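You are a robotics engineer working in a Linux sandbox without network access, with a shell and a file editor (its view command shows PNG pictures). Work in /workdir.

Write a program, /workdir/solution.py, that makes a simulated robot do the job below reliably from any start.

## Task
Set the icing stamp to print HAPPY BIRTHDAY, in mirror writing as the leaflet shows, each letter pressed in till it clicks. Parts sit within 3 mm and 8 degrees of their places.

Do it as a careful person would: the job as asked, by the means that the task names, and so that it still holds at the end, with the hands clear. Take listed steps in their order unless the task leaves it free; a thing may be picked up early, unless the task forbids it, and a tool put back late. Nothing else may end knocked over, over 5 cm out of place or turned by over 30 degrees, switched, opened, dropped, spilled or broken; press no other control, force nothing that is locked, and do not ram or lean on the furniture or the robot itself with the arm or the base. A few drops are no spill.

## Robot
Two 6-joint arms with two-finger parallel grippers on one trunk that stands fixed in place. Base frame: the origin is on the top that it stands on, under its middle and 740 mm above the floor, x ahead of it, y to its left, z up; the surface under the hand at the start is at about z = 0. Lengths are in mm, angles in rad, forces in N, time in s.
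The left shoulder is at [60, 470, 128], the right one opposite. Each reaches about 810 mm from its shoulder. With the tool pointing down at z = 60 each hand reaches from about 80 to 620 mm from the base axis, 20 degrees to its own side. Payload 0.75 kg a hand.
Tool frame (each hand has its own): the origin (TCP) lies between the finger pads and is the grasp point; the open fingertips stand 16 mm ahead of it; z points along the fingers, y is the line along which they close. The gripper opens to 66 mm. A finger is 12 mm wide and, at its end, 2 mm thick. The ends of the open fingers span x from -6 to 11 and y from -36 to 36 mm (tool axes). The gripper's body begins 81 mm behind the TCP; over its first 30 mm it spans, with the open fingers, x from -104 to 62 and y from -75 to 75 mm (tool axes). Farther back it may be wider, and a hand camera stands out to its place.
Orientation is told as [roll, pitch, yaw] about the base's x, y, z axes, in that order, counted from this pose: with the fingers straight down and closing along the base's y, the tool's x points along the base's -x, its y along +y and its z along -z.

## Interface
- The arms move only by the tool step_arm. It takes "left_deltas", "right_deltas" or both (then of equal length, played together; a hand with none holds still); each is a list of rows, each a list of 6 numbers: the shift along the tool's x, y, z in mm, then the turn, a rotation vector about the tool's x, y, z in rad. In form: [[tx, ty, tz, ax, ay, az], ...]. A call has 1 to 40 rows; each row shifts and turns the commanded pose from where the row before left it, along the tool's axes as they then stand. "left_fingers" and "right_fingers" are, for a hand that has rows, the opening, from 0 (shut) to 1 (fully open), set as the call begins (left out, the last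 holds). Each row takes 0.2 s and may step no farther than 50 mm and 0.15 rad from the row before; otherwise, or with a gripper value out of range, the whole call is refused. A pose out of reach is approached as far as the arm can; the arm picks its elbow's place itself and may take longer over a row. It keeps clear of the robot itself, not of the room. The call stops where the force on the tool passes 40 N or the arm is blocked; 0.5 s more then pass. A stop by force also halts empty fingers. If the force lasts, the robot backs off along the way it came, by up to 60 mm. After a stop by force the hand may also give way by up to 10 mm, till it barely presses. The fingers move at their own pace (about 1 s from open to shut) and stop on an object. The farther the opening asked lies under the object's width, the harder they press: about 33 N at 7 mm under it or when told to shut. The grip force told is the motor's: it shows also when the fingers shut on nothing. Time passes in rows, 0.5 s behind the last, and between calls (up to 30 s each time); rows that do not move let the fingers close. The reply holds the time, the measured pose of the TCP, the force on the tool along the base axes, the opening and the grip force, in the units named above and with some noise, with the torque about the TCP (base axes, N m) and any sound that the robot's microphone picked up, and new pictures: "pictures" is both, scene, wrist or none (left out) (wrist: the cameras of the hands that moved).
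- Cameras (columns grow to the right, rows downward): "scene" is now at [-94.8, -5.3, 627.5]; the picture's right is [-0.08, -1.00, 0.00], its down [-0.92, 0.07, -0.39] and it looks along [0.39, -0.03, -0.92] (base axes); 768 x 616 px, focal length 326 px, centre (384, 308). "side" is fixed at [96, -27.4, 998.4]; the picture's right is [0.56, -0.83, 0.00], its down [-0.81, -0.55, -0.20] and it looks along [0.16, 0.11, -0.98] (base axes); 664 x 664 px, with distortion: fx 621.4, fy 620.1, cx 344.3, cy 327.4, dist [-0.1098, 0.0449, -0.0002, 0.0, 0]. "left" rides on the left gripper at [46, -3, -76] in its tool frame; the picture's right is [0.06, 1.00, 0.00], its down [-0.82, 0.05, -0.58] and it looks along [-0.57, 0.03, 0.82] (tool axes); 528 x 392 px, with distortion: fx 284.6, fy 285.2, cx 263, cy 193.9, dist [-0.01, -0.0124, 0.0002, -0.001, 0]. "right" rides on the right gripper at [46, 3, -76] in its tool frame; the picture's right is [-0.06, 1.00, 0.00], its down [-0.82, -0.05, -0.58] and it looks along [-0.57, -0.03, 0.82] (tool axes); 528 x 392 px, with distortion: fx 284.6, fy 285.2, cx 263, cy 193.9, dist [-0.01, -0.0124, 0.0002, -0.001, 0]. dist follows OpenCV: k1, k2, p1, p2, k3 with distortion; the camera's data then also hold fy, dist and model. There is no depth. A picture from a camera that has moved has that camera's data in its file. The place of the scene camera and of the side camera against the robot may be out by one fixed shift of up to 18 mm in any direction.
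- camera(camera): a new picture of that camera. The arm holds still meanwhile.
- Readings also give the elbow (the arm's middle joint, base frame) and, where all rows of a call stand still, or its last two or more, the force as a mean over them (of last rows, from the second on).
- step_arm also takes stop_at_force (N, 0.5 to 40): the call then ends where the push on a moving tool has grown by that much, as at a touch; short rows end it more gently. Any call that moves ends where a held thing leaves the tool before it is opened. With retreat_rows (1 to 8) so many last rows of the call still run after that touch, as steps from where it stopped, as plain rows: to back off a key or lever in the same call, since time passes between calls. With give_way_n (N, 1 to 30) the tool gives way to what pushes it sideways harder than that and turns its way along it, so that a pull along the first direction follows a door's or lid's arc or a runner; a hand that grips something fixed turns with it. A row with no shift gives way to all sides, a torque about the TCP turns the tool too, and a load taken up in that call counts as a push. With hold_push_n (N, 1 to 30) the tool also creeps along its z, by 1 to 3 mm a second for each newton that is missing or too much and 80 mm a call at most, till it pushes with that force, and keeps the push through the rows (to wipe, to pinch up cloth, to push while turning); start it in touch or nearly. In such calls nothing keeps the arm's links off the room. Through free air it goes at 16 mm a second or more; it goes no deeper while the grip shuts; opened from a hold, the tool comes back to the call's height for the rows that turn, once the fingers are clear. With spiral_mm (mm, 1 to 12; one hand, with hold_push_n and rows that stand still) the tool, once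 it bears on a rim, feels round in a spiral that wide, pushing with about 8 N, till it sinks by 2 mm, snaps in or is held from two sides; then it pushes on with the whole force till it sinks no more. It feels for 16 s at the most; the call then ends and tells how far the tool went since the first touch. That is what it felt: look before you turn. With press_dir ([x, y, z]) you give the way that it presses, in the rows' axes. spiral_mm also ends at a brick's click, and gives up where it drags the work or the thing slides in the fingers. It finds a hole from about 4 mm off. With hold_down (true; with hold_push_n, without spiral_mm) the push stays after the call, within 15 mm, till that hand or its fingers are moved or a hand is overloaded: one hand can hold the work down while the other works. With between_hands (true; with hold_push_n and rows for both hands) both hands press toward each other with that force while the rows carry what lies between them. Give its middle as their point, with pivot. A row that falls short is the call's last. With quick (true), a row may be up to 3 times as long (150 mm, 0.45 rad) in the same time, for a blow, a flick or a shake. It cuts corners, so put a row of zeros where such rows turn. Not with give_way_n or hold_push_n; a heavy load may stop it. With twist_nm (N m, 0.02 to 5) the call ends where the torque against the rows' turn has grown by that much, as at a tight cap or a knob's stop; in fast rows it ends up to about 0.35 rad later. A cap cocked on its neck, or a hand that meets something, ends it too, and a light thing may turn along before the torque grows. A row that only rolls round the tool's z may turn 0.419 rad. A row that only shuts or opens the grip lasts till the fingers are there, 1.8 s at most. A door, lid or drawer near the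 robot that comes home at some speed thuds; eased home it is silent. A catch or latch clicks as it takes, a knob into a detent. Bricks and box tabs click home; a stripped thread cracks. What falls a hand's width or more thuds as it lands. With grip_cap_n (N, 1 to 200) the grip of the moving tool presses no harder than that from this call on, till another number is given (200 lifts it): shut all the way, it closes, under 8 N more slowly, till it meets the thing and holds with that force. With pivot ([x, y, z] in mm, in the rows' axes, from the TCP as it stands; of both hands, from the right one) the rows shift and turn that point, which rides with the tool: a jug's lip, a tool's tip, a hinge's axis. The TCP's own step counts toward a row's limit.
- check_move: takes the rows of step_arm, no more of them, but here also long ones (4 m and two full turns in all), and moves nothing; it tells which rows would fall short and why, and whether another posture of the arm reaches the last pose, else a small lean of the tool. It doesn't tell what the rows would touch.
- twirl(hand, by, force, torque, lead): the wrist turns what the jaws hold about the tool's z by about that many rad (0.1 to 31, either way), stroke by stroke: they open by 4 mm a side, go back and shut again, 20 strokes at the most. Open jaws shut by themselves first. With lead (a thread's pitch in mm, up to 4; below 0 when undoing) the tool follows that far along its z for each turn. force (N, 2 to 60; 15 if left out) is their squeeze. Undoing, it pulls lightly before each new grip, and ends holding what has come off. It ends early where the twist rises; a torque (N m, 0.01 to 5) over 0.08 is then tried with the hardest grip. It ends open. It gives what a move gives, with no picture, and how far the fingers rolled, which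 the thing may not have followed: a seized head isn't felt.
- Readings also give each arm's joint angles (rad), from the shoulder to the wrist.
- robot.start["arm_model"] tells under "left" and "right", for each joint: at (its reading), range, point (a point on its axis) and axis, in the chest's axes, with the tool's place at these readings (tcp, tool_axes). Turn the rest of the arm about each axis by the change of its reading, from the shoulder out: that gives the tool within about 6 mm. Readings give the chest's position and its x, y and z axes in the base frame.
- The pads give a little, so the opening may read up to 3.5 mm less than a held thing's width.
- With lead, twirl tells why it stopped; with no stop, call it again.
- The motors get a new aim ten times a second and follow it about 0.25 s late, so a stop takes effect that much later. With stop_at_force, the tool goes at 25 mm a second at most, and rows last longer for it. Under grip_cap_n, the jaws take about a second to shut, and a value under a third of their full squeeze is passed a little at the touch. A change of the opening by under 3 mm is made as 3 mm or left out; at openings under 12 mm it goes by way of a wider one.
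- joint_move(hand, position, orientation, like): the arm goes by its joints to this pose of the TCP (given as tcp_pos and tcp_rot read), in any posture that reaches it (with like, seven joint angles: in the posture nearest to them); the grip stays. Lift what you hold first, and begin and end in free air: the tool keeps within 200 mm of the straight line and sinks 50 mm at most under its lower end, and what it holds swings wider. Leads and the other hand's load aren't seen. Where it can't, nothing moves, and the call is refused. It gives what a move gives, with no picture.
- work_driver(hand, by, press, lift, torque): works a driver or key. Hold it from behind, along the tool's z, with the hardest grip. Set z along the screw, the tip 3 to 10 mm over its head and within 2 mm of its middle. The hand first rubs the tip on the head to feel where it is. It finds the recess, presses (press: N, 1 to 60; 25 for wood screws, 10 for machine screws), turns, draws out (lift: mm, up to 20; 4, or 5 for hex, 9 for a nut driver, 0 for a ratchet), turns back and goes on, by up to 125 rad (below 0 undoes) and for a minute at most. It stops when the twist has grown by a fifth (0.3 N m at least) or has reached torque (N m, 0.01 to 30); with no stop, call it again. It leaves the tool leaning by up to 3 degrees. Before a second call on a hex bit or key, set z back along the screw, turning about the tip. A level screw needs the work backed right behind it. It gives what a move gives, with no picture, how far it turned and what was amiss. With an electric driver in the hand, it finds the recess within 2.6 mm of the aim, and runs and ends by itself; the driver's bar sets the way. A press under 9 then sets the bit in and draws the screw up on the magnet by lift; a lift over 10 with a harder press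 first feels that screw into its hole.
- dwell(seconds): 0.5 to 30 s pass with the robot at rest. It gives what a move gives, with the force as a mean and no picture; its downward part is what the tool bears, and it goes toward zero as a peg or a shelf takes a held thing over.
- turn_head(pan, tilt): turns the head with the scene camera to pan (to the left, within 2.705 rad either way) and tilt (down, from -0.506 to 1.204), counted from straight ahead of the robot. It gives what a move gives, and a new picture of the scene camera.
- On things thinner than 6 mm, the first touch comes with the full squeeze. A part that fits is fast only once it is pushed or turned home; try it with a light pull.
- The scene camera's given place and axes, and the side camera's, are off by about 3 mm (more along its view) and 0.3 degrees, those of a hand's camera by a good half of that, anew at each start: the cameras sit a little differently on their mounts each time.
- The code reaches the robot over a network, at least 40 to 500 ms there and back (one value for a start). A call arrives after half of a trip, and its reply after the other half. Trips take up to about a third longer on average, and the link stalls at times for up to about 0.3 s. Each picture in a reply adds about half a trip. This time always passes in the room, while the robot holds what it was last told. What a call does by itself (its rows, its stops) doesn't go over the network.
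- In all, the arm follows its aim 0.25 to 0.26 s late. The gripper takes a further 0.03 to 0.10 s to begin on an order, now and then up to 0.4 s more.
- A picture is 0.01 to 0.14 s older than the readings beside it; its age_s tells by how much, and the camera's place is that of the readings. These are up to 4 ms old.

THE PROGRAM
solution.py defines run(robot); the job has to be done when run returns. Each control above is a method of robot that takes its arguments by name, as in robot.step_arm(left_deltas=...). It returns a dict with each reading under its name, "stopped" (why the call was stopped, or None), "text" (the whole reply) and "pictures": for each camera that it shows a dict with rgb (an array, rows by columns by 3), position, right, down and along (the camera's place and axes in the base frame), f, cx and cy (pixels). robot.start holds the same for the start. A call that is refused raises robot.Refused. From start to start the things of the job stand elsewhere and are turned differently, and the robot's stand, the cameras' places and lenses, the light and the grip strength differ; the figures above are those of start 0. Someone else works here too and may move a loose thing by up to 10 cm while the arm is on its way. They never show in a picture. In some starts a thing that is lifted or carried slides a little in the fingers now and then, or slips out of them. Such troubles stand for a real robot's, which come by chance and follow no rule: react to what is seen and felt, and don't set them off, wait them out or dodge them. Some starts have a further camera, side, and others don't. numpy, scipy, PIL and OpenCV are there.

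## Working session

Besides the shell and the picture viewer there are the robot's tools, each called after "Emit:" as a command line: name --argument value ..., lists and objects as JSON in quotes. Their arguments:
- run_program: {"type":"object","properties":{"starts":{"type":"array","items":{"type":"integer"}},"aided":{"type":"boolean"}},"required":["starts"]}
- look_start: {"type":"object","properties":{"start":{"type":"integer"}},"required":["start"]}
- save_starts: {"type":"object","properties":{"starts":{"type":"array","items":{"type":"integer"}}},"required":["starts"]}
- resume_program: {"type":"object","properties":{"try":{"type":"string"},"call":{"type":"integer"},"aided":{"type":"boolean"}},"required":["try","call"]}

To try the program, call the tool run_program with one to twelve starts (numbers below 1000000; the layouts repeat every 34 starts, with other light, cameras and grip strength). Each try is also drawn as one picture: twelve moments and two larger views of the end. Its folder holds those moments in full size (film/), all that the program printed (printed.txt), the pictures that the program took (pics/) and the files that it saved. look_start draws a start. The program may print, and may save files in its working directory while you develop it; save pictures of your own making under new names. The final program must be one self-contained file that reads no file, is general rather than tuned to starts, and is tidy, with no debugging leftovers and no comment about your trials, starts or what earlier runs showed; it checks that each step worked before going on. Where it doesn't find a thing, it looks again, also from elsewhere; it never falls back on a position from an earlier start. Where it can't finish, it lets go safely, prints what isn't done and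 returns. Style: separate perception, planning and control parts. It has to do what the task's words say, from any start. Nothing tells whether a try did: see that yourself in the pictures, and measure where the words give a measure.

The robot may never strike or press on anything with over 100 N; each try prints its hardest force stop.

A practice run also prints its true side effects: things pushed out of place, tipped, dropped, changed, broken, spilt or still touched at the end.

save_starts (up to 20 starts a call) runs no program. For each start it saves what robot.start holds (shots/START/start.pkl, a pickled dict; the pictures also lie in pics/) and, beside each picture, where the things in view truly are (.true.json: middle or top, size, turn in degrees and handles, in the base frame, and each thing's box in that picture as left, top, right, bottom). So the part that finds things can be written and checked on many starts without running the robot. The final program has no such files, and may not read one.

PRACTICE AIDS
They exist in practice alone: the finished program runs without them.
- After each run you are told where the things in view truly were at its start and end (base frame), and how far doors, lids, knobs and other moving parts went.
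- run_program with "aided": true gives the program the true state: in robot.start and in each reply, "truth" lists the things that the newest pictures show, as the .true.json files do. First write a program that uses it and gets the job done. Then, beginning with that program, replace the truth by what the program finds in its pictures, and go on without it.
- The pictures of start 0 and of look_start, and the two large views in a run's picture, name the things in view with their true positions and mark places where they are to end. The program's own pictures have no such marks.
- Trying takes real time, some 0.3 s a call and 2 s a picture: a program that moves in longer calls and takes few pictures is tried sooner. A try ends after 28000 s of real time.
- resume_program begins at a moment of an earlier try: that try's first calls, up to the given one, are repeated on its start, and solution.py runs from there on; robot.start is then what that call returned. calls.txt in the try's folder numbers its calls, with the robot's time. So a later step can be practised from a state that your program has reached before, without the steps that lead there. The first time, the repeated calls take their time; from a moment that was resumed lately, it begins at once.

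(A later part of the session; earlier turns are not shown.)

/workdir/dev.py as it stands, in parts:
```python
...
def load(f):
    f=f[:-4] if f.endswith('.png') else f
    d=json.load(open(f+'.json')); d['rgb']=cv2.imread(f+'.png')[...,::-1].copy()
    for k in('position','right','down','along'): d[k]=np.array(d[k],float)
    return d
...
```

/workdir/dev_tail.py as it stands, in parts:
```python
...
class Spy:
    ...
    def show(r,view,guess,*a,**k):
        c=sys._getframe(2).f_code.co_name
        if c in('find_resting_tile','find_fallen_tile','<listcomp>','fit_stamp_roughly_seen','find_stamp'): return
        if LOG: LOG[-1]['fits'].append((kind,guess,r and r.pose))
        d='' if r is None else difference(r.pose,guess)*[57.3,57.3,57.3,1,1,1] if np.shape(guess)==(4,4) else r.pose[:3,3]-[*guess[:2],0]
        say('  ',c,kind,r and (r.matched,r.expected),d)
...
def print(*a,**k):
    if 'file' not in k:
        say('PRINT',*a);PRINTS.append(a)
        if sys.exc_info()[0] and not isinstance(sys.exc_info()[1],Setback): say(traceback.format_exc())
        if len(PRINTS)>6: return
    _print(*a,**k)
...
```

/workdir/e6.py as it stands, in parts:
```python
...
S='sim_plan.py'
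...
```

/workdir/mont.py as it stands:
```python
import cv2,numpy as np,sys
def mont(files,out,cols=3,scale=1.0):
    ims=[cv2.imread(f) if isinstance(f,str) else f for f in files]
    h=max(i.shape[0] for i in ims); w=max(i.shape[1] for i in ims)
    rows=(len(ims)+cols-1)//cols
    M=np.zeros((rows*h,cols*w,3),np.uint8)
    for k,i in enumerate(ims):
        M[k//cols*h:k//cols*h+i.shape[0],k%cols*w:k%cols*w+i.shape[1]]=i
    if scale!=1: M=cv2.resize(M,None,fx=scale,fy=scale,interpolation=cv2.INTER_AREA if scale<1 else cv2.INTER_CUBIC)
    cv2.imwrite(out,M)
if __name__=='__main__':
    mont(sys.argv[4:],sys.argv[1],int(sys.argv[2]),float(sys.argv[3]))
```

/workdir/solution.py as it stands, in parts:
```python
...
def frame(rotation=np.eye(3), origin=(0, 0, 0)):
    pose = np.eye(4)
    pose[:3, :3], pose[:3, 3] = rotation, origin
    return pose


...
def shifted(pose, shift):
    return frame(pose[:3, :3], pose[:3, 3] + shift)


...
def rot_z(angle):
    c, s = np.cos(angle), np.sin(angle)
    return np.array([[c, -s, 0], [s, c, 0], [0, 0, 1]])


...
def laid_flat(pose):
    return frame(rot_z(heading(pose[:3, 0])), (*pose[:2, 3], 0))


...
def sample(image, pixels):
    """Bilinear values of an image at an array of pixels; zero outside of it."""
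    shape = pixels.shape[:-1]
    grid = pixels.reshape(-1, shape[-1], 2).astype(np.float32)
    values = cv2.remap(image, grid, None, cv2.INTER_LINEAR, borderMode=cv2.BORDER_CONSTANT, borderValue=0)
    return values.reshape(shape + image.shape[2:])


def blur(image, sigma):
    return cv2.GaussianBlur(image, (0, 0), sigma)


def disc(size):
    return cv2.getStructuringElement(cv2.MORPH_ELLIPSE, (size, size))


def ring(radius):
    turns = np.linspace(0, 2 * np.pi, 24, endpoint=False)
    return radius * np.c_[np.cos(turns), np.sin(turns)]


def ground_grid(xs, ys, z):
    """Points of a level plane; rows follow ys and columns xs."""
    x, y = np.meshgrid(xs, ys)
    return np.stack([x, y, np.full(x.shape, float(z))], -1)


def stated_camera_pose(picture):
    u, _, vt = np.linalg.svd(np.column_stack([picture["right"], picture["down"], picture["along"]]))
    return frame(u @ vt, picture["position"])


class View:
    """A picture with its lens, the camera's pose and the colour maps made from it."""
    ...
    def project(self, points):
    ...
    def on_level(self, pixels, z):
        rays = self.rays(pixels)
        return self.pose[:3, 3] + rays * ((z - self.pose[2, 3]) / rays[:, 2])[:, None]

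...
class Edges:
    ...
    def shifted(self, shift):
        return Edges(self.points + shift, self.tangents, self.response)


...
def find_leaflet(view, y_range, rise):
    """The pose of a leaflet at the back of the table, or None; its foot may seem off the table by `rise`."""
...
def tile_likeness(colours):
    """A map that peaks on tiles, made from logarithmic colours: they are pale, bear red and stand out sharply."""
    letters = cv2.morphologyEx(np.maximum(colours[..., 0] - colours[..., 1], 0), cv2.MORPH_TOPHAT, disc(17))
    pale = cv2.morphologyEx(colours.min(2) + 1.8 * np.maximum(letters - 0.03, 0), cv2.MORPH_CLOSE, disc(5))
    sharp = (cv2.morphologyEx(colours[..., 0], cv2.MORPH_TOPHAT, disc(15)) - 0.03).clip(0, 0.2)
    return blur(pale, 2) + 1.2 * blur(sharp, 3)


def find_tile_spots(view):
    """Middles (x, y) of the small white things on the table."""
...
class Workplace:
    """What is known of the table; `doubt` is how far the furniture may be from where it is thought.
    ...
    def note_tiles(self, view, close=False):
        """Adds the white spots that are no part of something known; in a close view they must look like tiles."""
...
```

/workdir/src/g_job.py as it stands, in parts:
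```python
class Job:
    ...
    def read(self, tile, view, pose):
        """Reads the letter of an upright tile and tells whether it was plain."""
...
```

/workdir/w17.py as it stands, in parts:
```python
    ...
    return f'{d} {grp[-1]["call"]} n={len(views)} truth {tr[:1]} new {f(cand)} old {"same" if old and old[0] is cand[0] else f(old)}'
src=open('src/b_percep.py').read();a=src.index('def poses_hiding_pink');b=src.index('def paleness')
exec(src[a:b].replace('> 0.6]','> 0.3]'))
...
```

View /workdir/v/seq.png

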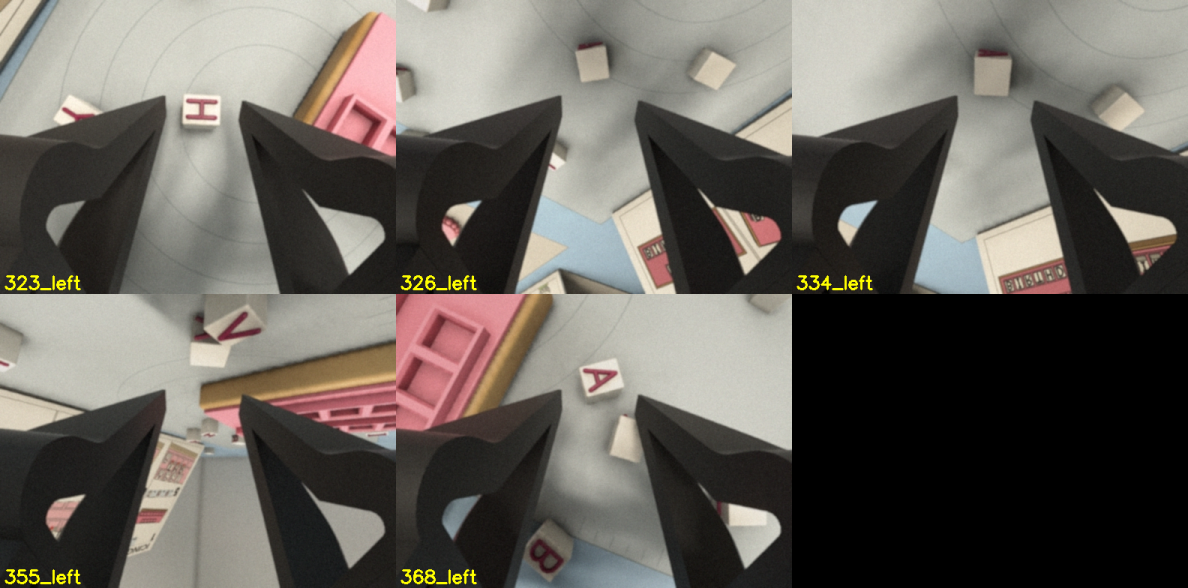

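```bash
cd /workdir; python - <<'E'
import glob,json,os,cv2,numpy as np
import solution as S
for d in ('runs/034_start1027','runs/033_start1027','runs/034_start2047'):
    fs=sorted(glob.glob(d+'/pics/*.json'),key=lambda f:int(os.path.basename(f).split('_')[0]))
    out=[]
    for f in fs:
        j=json.load(open(f)); n=os.path.basename(f)[:-5]; k=int(n.split('_')[0])
        if not 78<k<285: continue
        if 'scene' in n or 'side' in n: out.append(n); continue
        p,a=np.array(j['position']),np.array(j['along'])
        ray=a+np.array(j['down'])*(-0.3); q=p+ray*(10-p[2])/ray[2]
        out.append(f"{k}({q[0]:.0f},{q[1]:.0f}{'t' if a[2]>-0.3 else ''})")
    print(d,' '.join(out))
def view(f):
    j=json.load(open(f+'.json')); j['rgb']=cv2.imread(f+'.png')[...,::-1].copy()
    return S.View(j,S.stated_camera_pose(j))
v=view('runs/034_start1027/pics/355_left')
print('V top',v.on_level(np.array([[313.,40]]),21), 'A side',v.on_level(np.array([[279.,80]]),16))
f=sorted(glob.glob('runs/034_start1027/pics/08*_scene.png'))[0][:-4]; print(f)
v=view(f); print(np.round(S.find_tile_spots(v)).astype(int).tolist())
im=cv2.imread(f+'.png'); c=v.project(np.array([[277.,0,11]]))[0].astype(int)
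cv2.imwrite('v/ov.png',cv2.resize(im[c[1]-70:c[1]+60,c[0]-130:c[0]+90],None,fx=3,fy=3,interpolation=cv2.INTER_CUBIC))
E
sed -n 671,695p solution.py
```

```text
runs/034_start1027 084_scene 88(235,236) 92(223,239) 96(238,243) 102(233,237) 122(239,241t) 135(232,219) 138(341,199) 142(333,197) 156(343,196) 179(461,238t) 192(463,182) 196(145,23) 206(147,23) 225(223,31t) 237(191,20) 240(207,23) 243(296,241) 254(265,244t) 267(305,241) 270(293,257) 274(390,160) 284(389,159)
runs/033_start1027 083_scene 87(275,-12) 91(229,237) 94(232,246) 101(234,240) 123(233,240t) 137(229,219) 141(341,199) 145(331,199) 161(342,199) 184(460,239t) 197(462,182) 201(147,25) 211(147,24) 228(226,37t) 243(189,19) 247(208,21) 250(294,240) 260(263,246t) 275(305,240) 278(293,255) 281(390,159)
runs/034_start2047 79(265,124) 085_scene 89(232,236) 96(233,235) 114(235,238t) 128(209,224) 132(282,-8) 135(338,196) 152(341,198) 174(461,239t) 188(463,182) 191(295,241) 202(266,243t) 215(307,239) 218(146,25) 227(147,24) 244(224,31t) 256(190,16) 259(385,156) 265(388,155)
V top [[268.90463678  -2.29720988  21.        ]] A side [[291.15201721  14.57311853  16.        ]]
runs/034_start1027/pics/084_scene
[[443, -242], [265, -239], [355, -237], [311, -124], [283, -74], [419, -50], [605, -33], [598, 20], [-12, 30], [159, 29], [391, 32], [627, 36], [459, 83], [309, 89], [216, 98], [646, 108], [656, 125], [350, 147], [325, 149], [183, 158], [209, 160], [400, 165], [584, 165], [626, 183], [590, 189], [353, 205], [245, 246], [307, 249], [620, 249], [591, 262], [425, 275], [623, 264], [596, 284], [659, 284], [601, 306], [667, 309], [398, 346], [350, 357], [574, 391], [330, 437]]
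def find_tile_spots(view):
    """Middles (x, y) of the small white things on the table."""
    step = 1.5
    xs, ys = np.arange(-30.0, 680.0, step), np.arange(-290.0, 600.0, step)
    pale = tile_likeness(np.log(sample(view.rgb, view.project(ground_grid(xs, ys, 14))) + 10))
    peaks = (pale >= cv2.dilate(pale, np.ones((15, 15)))) & (pale > np.log(0.5 * view.white))
    spots = []
    for row, column in np.argwhere(peaks[9:-9, 9:-9]) + 9:
        around = np.percentile(sample(pale, ring(22 / step) + [column, row]), 80)
        if pale[row, column] - around < 0.1:
            continue
        top, left = max(row - 16, 0), max(column - 16, 0)
        patch = pale[top:row + 17, left:column + 17] > (pale[row, column] + around) / 2
        labels = cv2.connectedComponents(patch.astype(np.uint8))[1]
        rows, columns = np.nonzero(labels == labels[row - top, column - left])
        spot = np.array([xs[0], ys[0]]) + step * np.array([left + columns.mean(), top + rows.mean()])
        fits = 60 < len(rows) * step ** 2 < 800 and max(np.ptp(rows), np.ptp(columns)) * step < 40
        if fits and all(np.linalg.norm(spot - other) > 14 for other in spots):
            spots.append(spot)
    return spots


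# ---- Tiles ------------------------------------------------------------------
RESTING = [0.7 * DEG, 0.7 * DEG, 6 * DEG, 4, 4, 1.5]
```

View /workdir/v/ov.png

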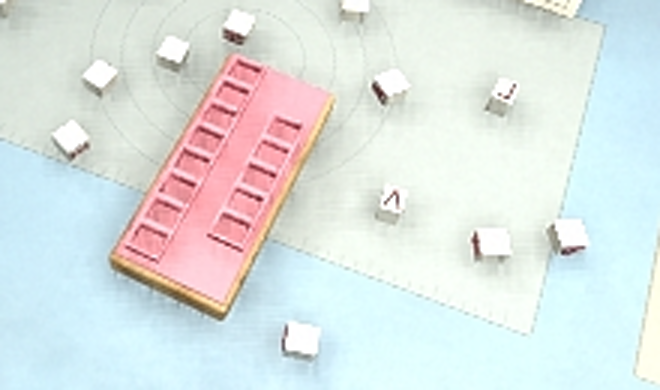

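```bash
cd /workdir; sed -n 346,381p solution.py; sed -n 661,670p solution.py; sed -n 1711,1768p solution.py; ls shots | wc -l; ls runs | wc -l; ls shots/0/pics; python -c "
import json;t=json.load(open('shots/0/pics/000_scene.true.json'));print(type(t), str(t)[:300])"
```

```text
        return sample(self.lit, self.project(np.atleast_2d(points))) > 0.5

    @cached_property
    def white(self):
        return float(np.percentile(self.rgb[::4, ::4].max(2), 95))

    @cached_property
    def redness(self):
        return (self.rgb[..., 0] - self.rgb[..., 1]) / (self.rgb[..., 0] + self.rgb[..., 1] + 30)

    @cached_property
    def lit(self):
        return ((self.rgb.max(2) > 0.36 * self.white) | (self.redness > 0.17)).astype(np.float32)

    @cached_property
    def clear(self):
        return cv2.erode(self.lit, disc(7), borderValue=0)

    @cached_property
    def pink(self):
        """The stamp's colour, which is fainter where the picture is overexposed."""
        red, green, blue = np.moveaxis(self.rgb, 2, 0)
        return ((self.redness > np.where(red > 248, 0.05, 0.115)) & (blue > 0.92 * green)).astype(np.float32)

    @cached_property
    def pale(self):
        return self.lit * (1 - self.pink) * (self.redness < 0.115)

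    @cached_property
    def tones(self):
        """Brightness and two colour differences, weighted so that equal steps count alike."""
        mix = np.array([[0.33, 0.34, 0.33], [1.1, 0.0, -1.1], [0.4, -0.4, 0.0]], np.float32)
        return cv2.transform(self.rgb, mix) / np.float32(self.white)


# ---- Fitting a model's edges to a picture -----------------------------------


def tile_likeness(colours):
    """A map that peaks on tiles, made from logarithmic colours: they are pale, bear red and stand out sharply."""
    letters = cv2.morphologyEx(np.maximum(colours[..., 0] - colours[..., 1], 0), cv2.MORPH_TOPHAT, disc(17))
    pale = cv2.morphologyEx(colours.min(2) + 1.8 * np.maximum(letters - 0.03, 0), cv2.MORPH_CLOSE, disc(5))
    sharp = (cv2.morphologyEx(colours[..., 0], cv2.MORPH_TOPHAT, disc(15)) - 0.03).clip(0, 0.2)
    return blur(pale, 2) + 1.2 * blur(sharp, 3)


    def glances(self, gazes):
        """Views of the table from the head, past the parked arms."""
        for side in ("right", "left"):
            self.park(side)
        for pan, tilt in gazes:
            picture = self.robot.turn_head(pan=pan, tilt=tilt)["pictures"]["scene"]
            yield View(picture, shifted(stated_camera_pose(picture), self.scene_shift))

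    def overview(self):
        """A view from the head and the stamp's pose in it; the leaflet's size tells the camera's true height."""
        for view in self.glances(self.GAZES):
            leaflet = find_leaflet(view, (-20, 340), 12)
            if leaflet is not None:
                self.scene_shift[2] -= leaflet[2, 3]
                view.pose = shifted(view.pose, -leaflet[2, 3] * Z)
                self.workplace.leaflet = laid_flat(leaflet)
            stamp = find_stamp(view, self.workplace.seated)
            if stamp is not None and self.workplace.leaflet is not None:
                return view, stamp
        raise Setback("the stamp and its leaflet are not to be seen")

    def find_neighbour(self):
        for view in self.glances(((-0.2, 1.0), (0.1, 1.0), (-0.6, 0.9))):
            leaflet = find_leaflet(view, (-560, -340), 0.5)
            if leaflet is not None:
                return laid_flat(leaflet)
        raise Setback("the other kit's leaflet is not to be seen")

    def study_stamp(self, side, count):
        """Gathers a hand's pictures of the stamp for its calibration."""
        arm, shots = self.arms[side], []
        arm.set_fingers(FULL_OPENING)
        for pose in self.tactics.stamp_viewpoints(side, count):
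            if look := self.look_from([(side, pose)]):
                shots.append((look[1].picture, arm.angles))
        arm.set_fingers(USUAL_OPENING)
        return Calibration(arm.linkage, arm.stated_mount, shots)

    def prepare(self):
        """Ties both arms and the scene camera to the stamp, which has to lie still meanwhile."""
        workplace = self.workplace
        before = workplace.stamp = self.overview()[1]
        workplace.neighbour = self.find_neighbour()
        calibrations = {"left": self.study_stamp("left", 10), "right": self.study_stamp("right", 6)}
        view, after = self.overview()
        if not self.same_place(before, after, 2):
            raise Setback("the stamp has been moved")
        stamp = solve_calibrations(list(calibrations.values()), after)
        if stamp is None:
            raise Setback("the hands' pictures of the stamp do not agree")
        for side, calibration in calibrations.items():
            self.arms[side].calibration = calibration
        shift = stamp[:3, 3] - after[:3, 3]
        self.scene_shift += shift
        view.pose = shifted(view.pose, shift)
        workplace.leaflet, workplace.neighbour = shifted(workplace.leaflet, shift), shifted(workplace.neighbour, shift)
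        workplace.stamp, workplace.doubt, self.ready = stamp, 2.0, True
        workplace.note_tiles(view)
34
146
000_left.json
000_left.png
000_left.true.json
000_right.json
000_right.png
000_right.true.json
000_scene.json
000_scene.png
000_scene.true.json
000_side.json
000_side.png
000_side.true.json
<class 'dict'> {'time_s': 0.0, 'things': [{'name': 'icing stamp', 'centre': [315.0, 150.0, 17.0], 'size': [204.0, 92.0, 33.0], 'yaw': -90.0, 'tilt': 0, 'foot_top_z': [0.0, 33.0], 'box': [254, 234, 351, 280]}, {'name': 'h-letter tile', 'centre': [422.0, 138.0, 8.0], 'size': [16.0, 20.0, 23.0], 'yaw': -113.0, 'tilt'
```

```bash
cd /workdir; cat > ovset.py <<'E'
import glob,json,os,cv2,pickle,numpy as np, importlib, sys
import solution as S
from multiprocessing import Pool
def truth(layout):
    out=[]
    for f in glob.glob(f'shots/{layout}/pics/*.true.json'):
        for t in json.load(open(f))['things']:
            if ('letter' in t['name'] or t['name']=='icing stamp') and all(np.hypot(*(np.array(t['centre'][:2])-o[1][:2]))>5 for o in out):
                out.append((t['name'][0].upper() if 'letter' in t['name'] else 'stamp',np.array(t['centre']),t['yaw']))
    return out
def view(f,shift=np.zeros(3)):
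    j=json.load(open(f+'.json')); j['rgb']=cv2.imread(f+'.png')[...,::-1].copy()
    return S.View(j,S.shifted(S.stated_camera_pose(j),shift))
def one(d):
    start=int(d.split('start')[1]); T=truth(start%34)
    fs=[f[:-4] for f in glob.glob(d+'/pics/*_scene.png') if 60<int(os.path.basename(f).split('_')[0])<100]
    if not fs: return None
    f=sorted(fs)[0]; v=view(f); sp=np.array(S.find_tile_spots(v)); P=np.array([c[:2] for n,c,_ in T if n!='stamp'])
    st=[t for t in T if t[0]=='stamp'][0]
    leaf=S.find_leaflet(v,(-20,340),12)
    if leaf is None: return None
    sh=np.array([0,0,-leaf[2,3]]); v=view(f,sh); sp=np.array(S.find_tile_spots(v))
    D=(P[:,None]-sp[None]).reshape(-1,2); D=D[np.linalg.norm(D,axis=1)<35]
    if len(D)<5: return None
    c=D[np.argmax([(np.linalg.norm(D-x,axis=1)<5).sum() for x in D])]; c=D[np.linalg.norm(D-c,axis=1)<6].mean(0)
    sh[:2]=c
    return dict(f=f,start=start,shift=sh,T=[t for t in T if t[0]!='stamp'],stamp=S.frame(S.rot_z(st[2]*S.DEG),(*st[1][:2],0)),leaf=S.shifted(S.laid_flat(leaf),[*c,0]))
if __name__=='__main__':
    with Pool(8) as p: R=[r for r in p.map(one,sorted(glob.glob('runs/*_start*'))) if r]
    pickle.dump(R,open('ovset.pkl','wb')); print(len(R),len({r['start'] for r in R}),np.bincount([len(r['T']) for r in R]))
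E
cat > oveval.py <<'E'
import pickle,numpy as np,sys,cv2
import solution as S
from ovset import view
from multiprocessing import Pool
R=pickle.load(open('ovset.pkl','rb'))
def one(r):
    v=view(r['f'],r['shift']); w=S.Workplace(stamp=r['stamp'],leaflet=r['leaf'],neighbour=S.shifted(r['leaf'],[0,-610,0]),doubt=2.0)
    w.note_tiles(v); sp=np.array([t.spot for t in w.tiles]); P=np.array([c[:2] for n,c,_ in r['T']])
    D=np.linalg.norm(P[:,None]-sp[None],axis=2)
    return [(r['f'],r['T'][i][0],P[i].astype(int).tolist()) for i in np.nonzero(D.min(1)>12)[0]],[(r['f'],sp[i].astype(int).tolist()) for i in np.nonzero(D.min(0)>12)[0]]
if __name__=='__main__':
    with Pool(8) as p: O=p.map(one,R)
    miss=sum((o[0] for o in O),[]); false=sum((o[1] for o in O),[])
    print('pictures',len(R),'missed',len(miss),'spares missed',sum(m[1] in 'VLE' for m in miss),'false',len(false))
    pickle.dump((miss,false),open('ovmiss.pkl','wb'))
    if len(sys.argv)>1:
        for m in miss: print(m[0].split('/')[1][-9:],m[1],m[2],end='; ')
E
export OMP_NUM_THREADS=1 OPENBLAS_NUM_THREADS=1; python ovset.py; python oveval.py v; nproc
```

```text
111 101 [ 0  0  0  0  0  0  0  0  0  0  0  0  0 68  0 43]
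pictures 111 missed 6 spares missed 2 false 324
12_start0 P [227, 133]; 2_start22 H [148, 185]; 3_start17 D [189, 256]; 13_start9 Y [415, 226]; start1027 V [277, 0]; start1027 V [277, 0]; 1
```

```bash
cd /workdir; python - <<'E'
s=open('ovset.py').read()
s=s.replace("    return out\ndef view","""    v=None
    for f in glob.glob(f'shots/{layout}/pics/*.true.json'):
        for t in json.load(open(f))['things']:
            if t['name']=='roller handle': v=np.array(t['centre'][:2])+[-108,460]
            if t['name']=='v-letter tile': v=np.array(t['centre'][:2])
            if t['name']=='leaflet' and v is None and t['centre'][1]<-300: v=np.array(t['centre'][:2])+[-362,460]
    out=[o for o in out if o[0] not in ('V','L','E')]
    if v is None: print('no spares',layout)
    else: out+=[(n,np.r_[v+d,11],0) for n,d in (('V',[0,0]),('L',[127,-54]),('E',[61,354]))]
    return out
def view""")
open('ovset.py','w').write(s)
E
export OMP_NUM_THREADS=1 OPENBLAS_NUM_THREADS=1; python ovset.py; python oveval.py v; echo; cat > ovcrop.py <<'E'
import pickle,numpy as np,cv2,sys
from ovset import view
from mont import mont
R={r['f']:r for r in pickle.load(open('ovset.pkl','rb'))}
miss,false=pickle.load(open('ovmiss.pkl','rb')); ims=[]
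for m in (miss if sys.argv[1]=='m' else false)[:int(sys.argv[2])]:
    v=view(m[0],R[m[0]]['shift']); c=v.project(np.array([[*m[-1],12.]]))[0].astype(int)
    im=np.pad(cv2.imread(m[0]+'.png'),((20,20),(20,20),(0,0)))[c[1]:c[1]+40,c[0]:c[0]+40]
    im=cv2.resize(im,(120,120),interpolation=cv2.INTER_CUBIC); cv2.putText(im,f"{R[m[0]]['start']} {m[1] if len(m)==3 else ''}",(2,12),0,0.4,(255,0,0),1); ims.append(im)
mont(ims,'v/ov.png',10)
E
python ovcrop.py m 30
```

```text
111 101 [  0   0   0   0   0   0   0   0   0   0   0   0   0   0   0   0 111]
pictures 111 missed 6 spares missed 2 false 83
12_start0 P [227, 133]; 2_start22 H [148, 185]; 3_start17 D [189, 256]; 13_start9 Y [415, 226]; start1027 V [277, 0]; start1027 V [277, 0]; 
```

View /workdir/v/ov.png

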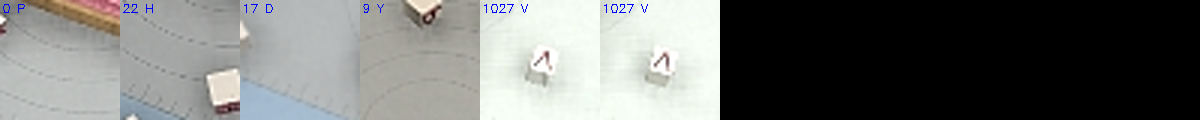

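```bash
cd /workdir; export OMP_NUM_THREADS=1 OPENBLAS_NUM_THREADS=1; cat > ovcue.py <<'E'
import pickle,numpy as np,cv2,json
import solution as S
from solution import *
from multiprocessing import Pool
R=pickle.load(open('ovset.pkl','rb'))
def view(f,shift,gain):
    j=json.load(open(f+'.json')); im=cv2.imread(f+'.png')[...,::-1].astype(np.float32)
    j['rgb']=np.clip(im*gain,0,255).astype(np.uint8)
    return View(j,shifted(stated_camera_pose(j),shift))
def one(a):
    r,level=a
    v=view(r['f'],r['shift'],1.0)
    mat=np.median(sample(v.rgb,v.project(np.array([t[1] for t in r['T'] if t[0] in 'VL'])[:,None]+ring(25)@[X,Y])).min(2))
    v=view(r['f'],r['shift'],max(level/mat,1) if level else 1)
    step=1.5; xs,ys=np.arange(-30.,680,step),np.arange(-290.,600,step)
    col=np.log(sample(v.rgb,v.project(ground_grid(xs,ys,14)))+10)
    pale=tile_likeness(col)
    ink=blur(cv2.morphologyEx(np.maximum(col[...,0]-col[...,1],0),cv2.MORPH_TOPHAT,disc(17)),2)
    sp=np.array(find_tile_spots(v)); out=[]
    for n,c,_ in r['T']:
        px=((c[:2]-[xs[0],ys[0]])/step).astype(int); w=(slice(max(px[1]-9,0),px[1]+10),slice(max(px[0]-9,0),px[0]+10))
        around=np.percentile(sample(pale,ring(22/step)+px),80)
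        out.append((n in 'VLE',np.linalg.norm(sp-c[:2],axis=1).min()<12,pale[w].max()-around,ink[w].max(),mat,r['start']))
    return out
if __name__=='__main__':
    for level in (0,240,252):
        O=np.array(sum(map(one,[(r,level) for r in R]),[]),float); sp=O[:,0]>0
        print('level',level,'mat',np.percentile(O[:,4],[0,50,90,97,100]).round(),'missed spares',(O[sp,1]==0).sum(),'/',sp.sum(),'lying',(O[~sp,1]==0).sum(),'/',(~sp).sum())
        print('  contrast spares',np.percentile(O[sp,2],[0,2,10,50]).round(3),'ink spares',np.percentile(O[sp,3],[0,2,10,50]).round(3),'contrast lying',np.percentile(O[~sp,2],[0.5,2,10,50]).round(3))
        if not level: print(O[sp&(O[:,1]==0)].round(3))
E
python ovcue.py
```

```text
level 0 mat [136. 177. 196. 229. 232.] missed spares 2 / 333 lying 4 / 1443
  contrast spares [0.084 0.161 0.249 0.344] ink spares [0.    0.014 0.029 0.066] contrast lying [0.133 0.271 0.43  0.507]
[[1.00000e+00 0.00000e+00 9.10000e-02 6.40000e-02 2.32390e+02 1.02700e+03]
 [1.00000e+00 0.00000e+00 8.40000e-02 5.70000e-02 2.31272e+02 1.02700e+03]]
level 240 mat [136. 177. 196. 229. 232.] missed spares 148 / 333 lying 237 / 1443
  contrast spares [0.002 0.013 0.042 0.105] ink spares [0.    0.013 0.022 0.051] contrast lying [0.012 0.026 0.07  0.24 ]
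level 252 mat [136. 177. 196. 229. 232.] missed spares 232 / 333 lying 503 / 1443
  contrast spares [-0.004 -0.     0.005  0.054] ink spares [0.    0.012 0.021 0.05 ] contrast lying [0.    0.001 0.013 0.16 ]
```

```bash
cd /workdir; export OMP_NUM_THREADS=1 OPENBLAS_NUM_THREADS=1; sed -n 331,339p solution.py; cat > ovtry.py <<'E'
import pickle,numpy as np,cv2,sys
import solution as S
from solution import *
from ovcue import view,R
old=S.tile_likeness
def make(k,lo,floor,cap):
    def f(colours):
        green=colours[...,1]
        ground=cv2.morphologyEx(cv2.morphologyEx(green,cv2.MORPH_OPEN,disc(17)),cv2.MORPH_CLOSE,disc(25))
        glare=((np.exp(ground)-lo)/25).clip(0,1)
        return old(colours)+k*blur(glare*(ground-green-floor).clip(0,cap),3)
    return f
def run(level,sub):
    ms=ml=fa=n=0
    for r in R[::sub]:
        v=view(r['f'],r['shift'],1.0)
        mat=np.median(sample(v.rgb,v.project(np.array([t[1] for t in r['T'] if t[0] in 'VL'])[:,None]+ring(25)@[X,Y])).min(2))
        if level: v=view(r['f'],r['shift'],max(level/mat,1))
        w=Workplace(stamp=r['stamp'],leaflet=r['leaf'],neighbour=shifted(r['leaf'],[0,-610,0]),doubt=2.0)
        w.note_tiles(v); sp=np.array([t.spot for t in w.tiles]+[[1e4,1e4]]); P=np.array([t[1][:2] for t in r['T']])
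        D=np.linalg.norm(P[:,None]-sp[None],axis=2); m=D.min(1)>14
        ms+=m[-3:].sum(); ml+=m[:-3].sum(); fa+=(D.min(0)>14).sum()-1; n+=1
    return f"L{level}: n{n} spare {ms} lying {ml} false {fa}"
if __name__=='__main__':
    for p in eval(sys.argv[1]):
        S.tile_likeness=make(*p) if p else old
        print(p,' | '.join(run(l,s) for l,s in ((0,1),(232,3),(240,3),(252,3))),flush=True)
E
time python ovtry.py "[None,(1.5,215,0.04,0.2),(2.5,215,0.04,0.2),(3.5,215,0.05,0.15)]"
```

```text
    def without(self, *things):
        """This view with some things blacked out, each given by points that span it."""
        view = View(self.picture, self.pose)
        view.white = self.white
        for points in things:
            outline = np.rint(self.project(points)).astype(np.int32)
            cv2.fillConvexPoly(view.rgb, cv2.convexHull(outline), (0, 0, 0))
        return view

None L0: n111 spare 2 lying 4 false 83 | L232: n37 spare 18 lying 15 false 34 | L240: n37 spare 50 lying 69 false 36 | L252: n37 spare 75 lying 163 false 37
(1.5, 215, 0.04, 0.2) L0: n111 spare 0 lying 4 false 84 | L232: n37 spare 4 lying 7 false 36 | L240: n37 spare 17 lying 40 false 39 | L252: n37 spare 41 lying 137 false 39
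(2.5, 215, 0.04, 0.2) L0: n111 spare 0 lying 4 false 85 | L232: n37 spare 4 lying 3 false 39 | L240: n37 spare 10 lying 21 false 46 | L252: n37 spare 19 lying 86 false 75
(3.5, 215, 0.05, 0.15) L0: n111 spare 0 lying 4 false 85 | L232: n37 spare 4 lying 6 false 42 | L240: n37 spare 9 lying 21 false 54 | L252: n37 spare 16 lying 85 false 96
real	2m39.729s
user	2m33.508s
sys	0m7.825s
```

```bash
cd /workdir; export OMP_NUM_THREADS=1 OPENBLAS_NUM_THREADS=1; sed -n 884,916p solution.py; time python ovtry.py "[(2.5,205,0.04,0.2),(2.5,205,0.03,0.12),(3,200,0.03,0.2),(2.5,205,0.02,0.3)]"
```

```text
class Calibration:
    """Where an arm's camera sits and the constant errors of its joint readings, learnt from pictures of the stamp."""
    JOINT_SPREAD = np.array([1.0, 0.7, 1.0, 3.0, 2.0, 4.0]) * DEG
    PICTURE_SPREAD = np.array([0.7 * DEG, 0.7 * DEG, 0.25 * DEG, 0.5, 0.5, 0.7])

    def __init__(self, linkage, stated_mount, shots=()):
        self.linkage, self.shots = linkage, shots
        self.mount = find_mount([picture for picture, _ in shots], stated_mount) if shots else stated_mount
        self.offsets = np.zeros(6)
        self.sights = []

    def tool(self, angles):
        return self.linkage.tool(angles + self.offsets)

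    def view(self, picture, angles):
        return View(picture, self.tool(angles) @ self.mount)

    def sight(self, stamp):
        """Finds the stamp in each shot, as seen from the tool."""
        self.sights = []
        for picture, angles in self.shots:
            fit = fit_stamp_roughly_seen(self.view(picture, angles), stamp)
            if fit is not None:
                seen = inverse(self.tool(angles)) @ fit.pose @ frame(origin=RIM * Z)
                covariance = fit.covariance + np.diag(self.PICTURE_SPREAD ** 2)
                self.sights.append((angles, seen, np.linalg.inv(np.linalg.cholesky(covariance))))

    def misses(self, offsets, stamp):
        """How far some offsets and a pose of the stamp are from what is known, in standard deviations."""
        rims = stamp @ frame(origin=RIM * Z)
        misses = [weight @ difference(self.linkage.tool(angles + offsets) @ seen, rims)
                  for angles, seen, weight in self.sights]
        return np.concatenate([*misses, offsets / self.JOINT_SPREAD])
(2.5, 205, 0.04, 0.2) L0: n111 spare 0 lying 4 false 84 | L232: n37 spare 4 lying 3 false 38 | L240: n37 spare 10 lying 21 false 46 | L252: n37 spare 19 lying 86 false 73
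(2.5, 205, 0.03, 0.12) L0: n111 spare 0 lying 4 false 84 | L232: n37 spare 4 lying 6 false 38 | L240: n37 spare 12 lying 37 false 36 | L252: n37 spare 23 lying 116 false 39
(3, 200, 0.03, 0.2) L0: n111 spare 0 lying 4 false 84 | L232: n37 spare 4 lying 11 false 44 | L240: n37 spare 8 lying 44 false 78 | L252: n37 spare 12 lying 106 false 129
(2.5, 205, 0.02, 0.3) L0: n111 spare 0 lying 4 false 84 | L232: n37 spare 4 lying 26 false 58 | L240: n37 spare 9 lying 56 false 86 | L252: n37 spare 12 lying 122 false 139
real	2m37.010s
user	2m32.052s
sys	0m7.133s
```

```bash
cd /workdir; export OMP_NUM_THREADS=1 OPENBLAS_NUM_THREADS=1; cp solution.py solution_v8_final.py; python - <<'E'
def sub(p,a,b):
    s=open(p).read(); assert s.count(a)==1,(p,a); open(p,'w').write(s.replace(a,b))
sub('src/b_percep.py','''def tile_likeness(colours):
''','''def shade_in_glare(green):
    """Small dark patches where the table is overexposed: there only a tile's letter and shaded sides show."""
    ground = cv2.morphologyEx(cv2.morphologyEx(green, cv2.MORPH_OPEN, disc(17)), cv2.MORPH_CLOSE, disc(25))
    return ((np.exp(ground) - 210) / 25).clip(0, 1) * (ground - green - 0.04).clip(0, 0.2)


def tile_likeness(colours):
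''')
sub('src/b_percep.py','''    return blur(pale, 2) + 1.2 * blur(sharp, 3)
''','''    return blur(pale, 2) + blur(1.2 * sharp + 2.5 * shade_in_glare(colours[..., 1]), 3)
''')
sub('src/g_job.py','''        workplace.stamp, workplace.doubt, self.ready = stamp, 2.0, True
        workplace.note_tiles(view)
''','''        workplace.stamp, workplace.doubt, self.ready = stamp, 2.0, True
        workplace.note_tiles(view)
        for calibration in calibrations.values():
            for shot in calibration.shots:
                workplace.note_tiles(calibration.view(*shot), close=True)
''')
E
python build.py; awk 'length>120' solution.py | wc -l; python oveval.py v; echo; md5sum solution.py
```

```text
0
pictures 111 missed 4 spares missed 0 false 85
12_start0 P [227, 133]; 2_start22 H [148, 185]; 3_start17 D [189, 256]; 13_start9 Y [415, 226]; 
f5150707dec8deef2f47d38b3e46c56a  solution.py
```

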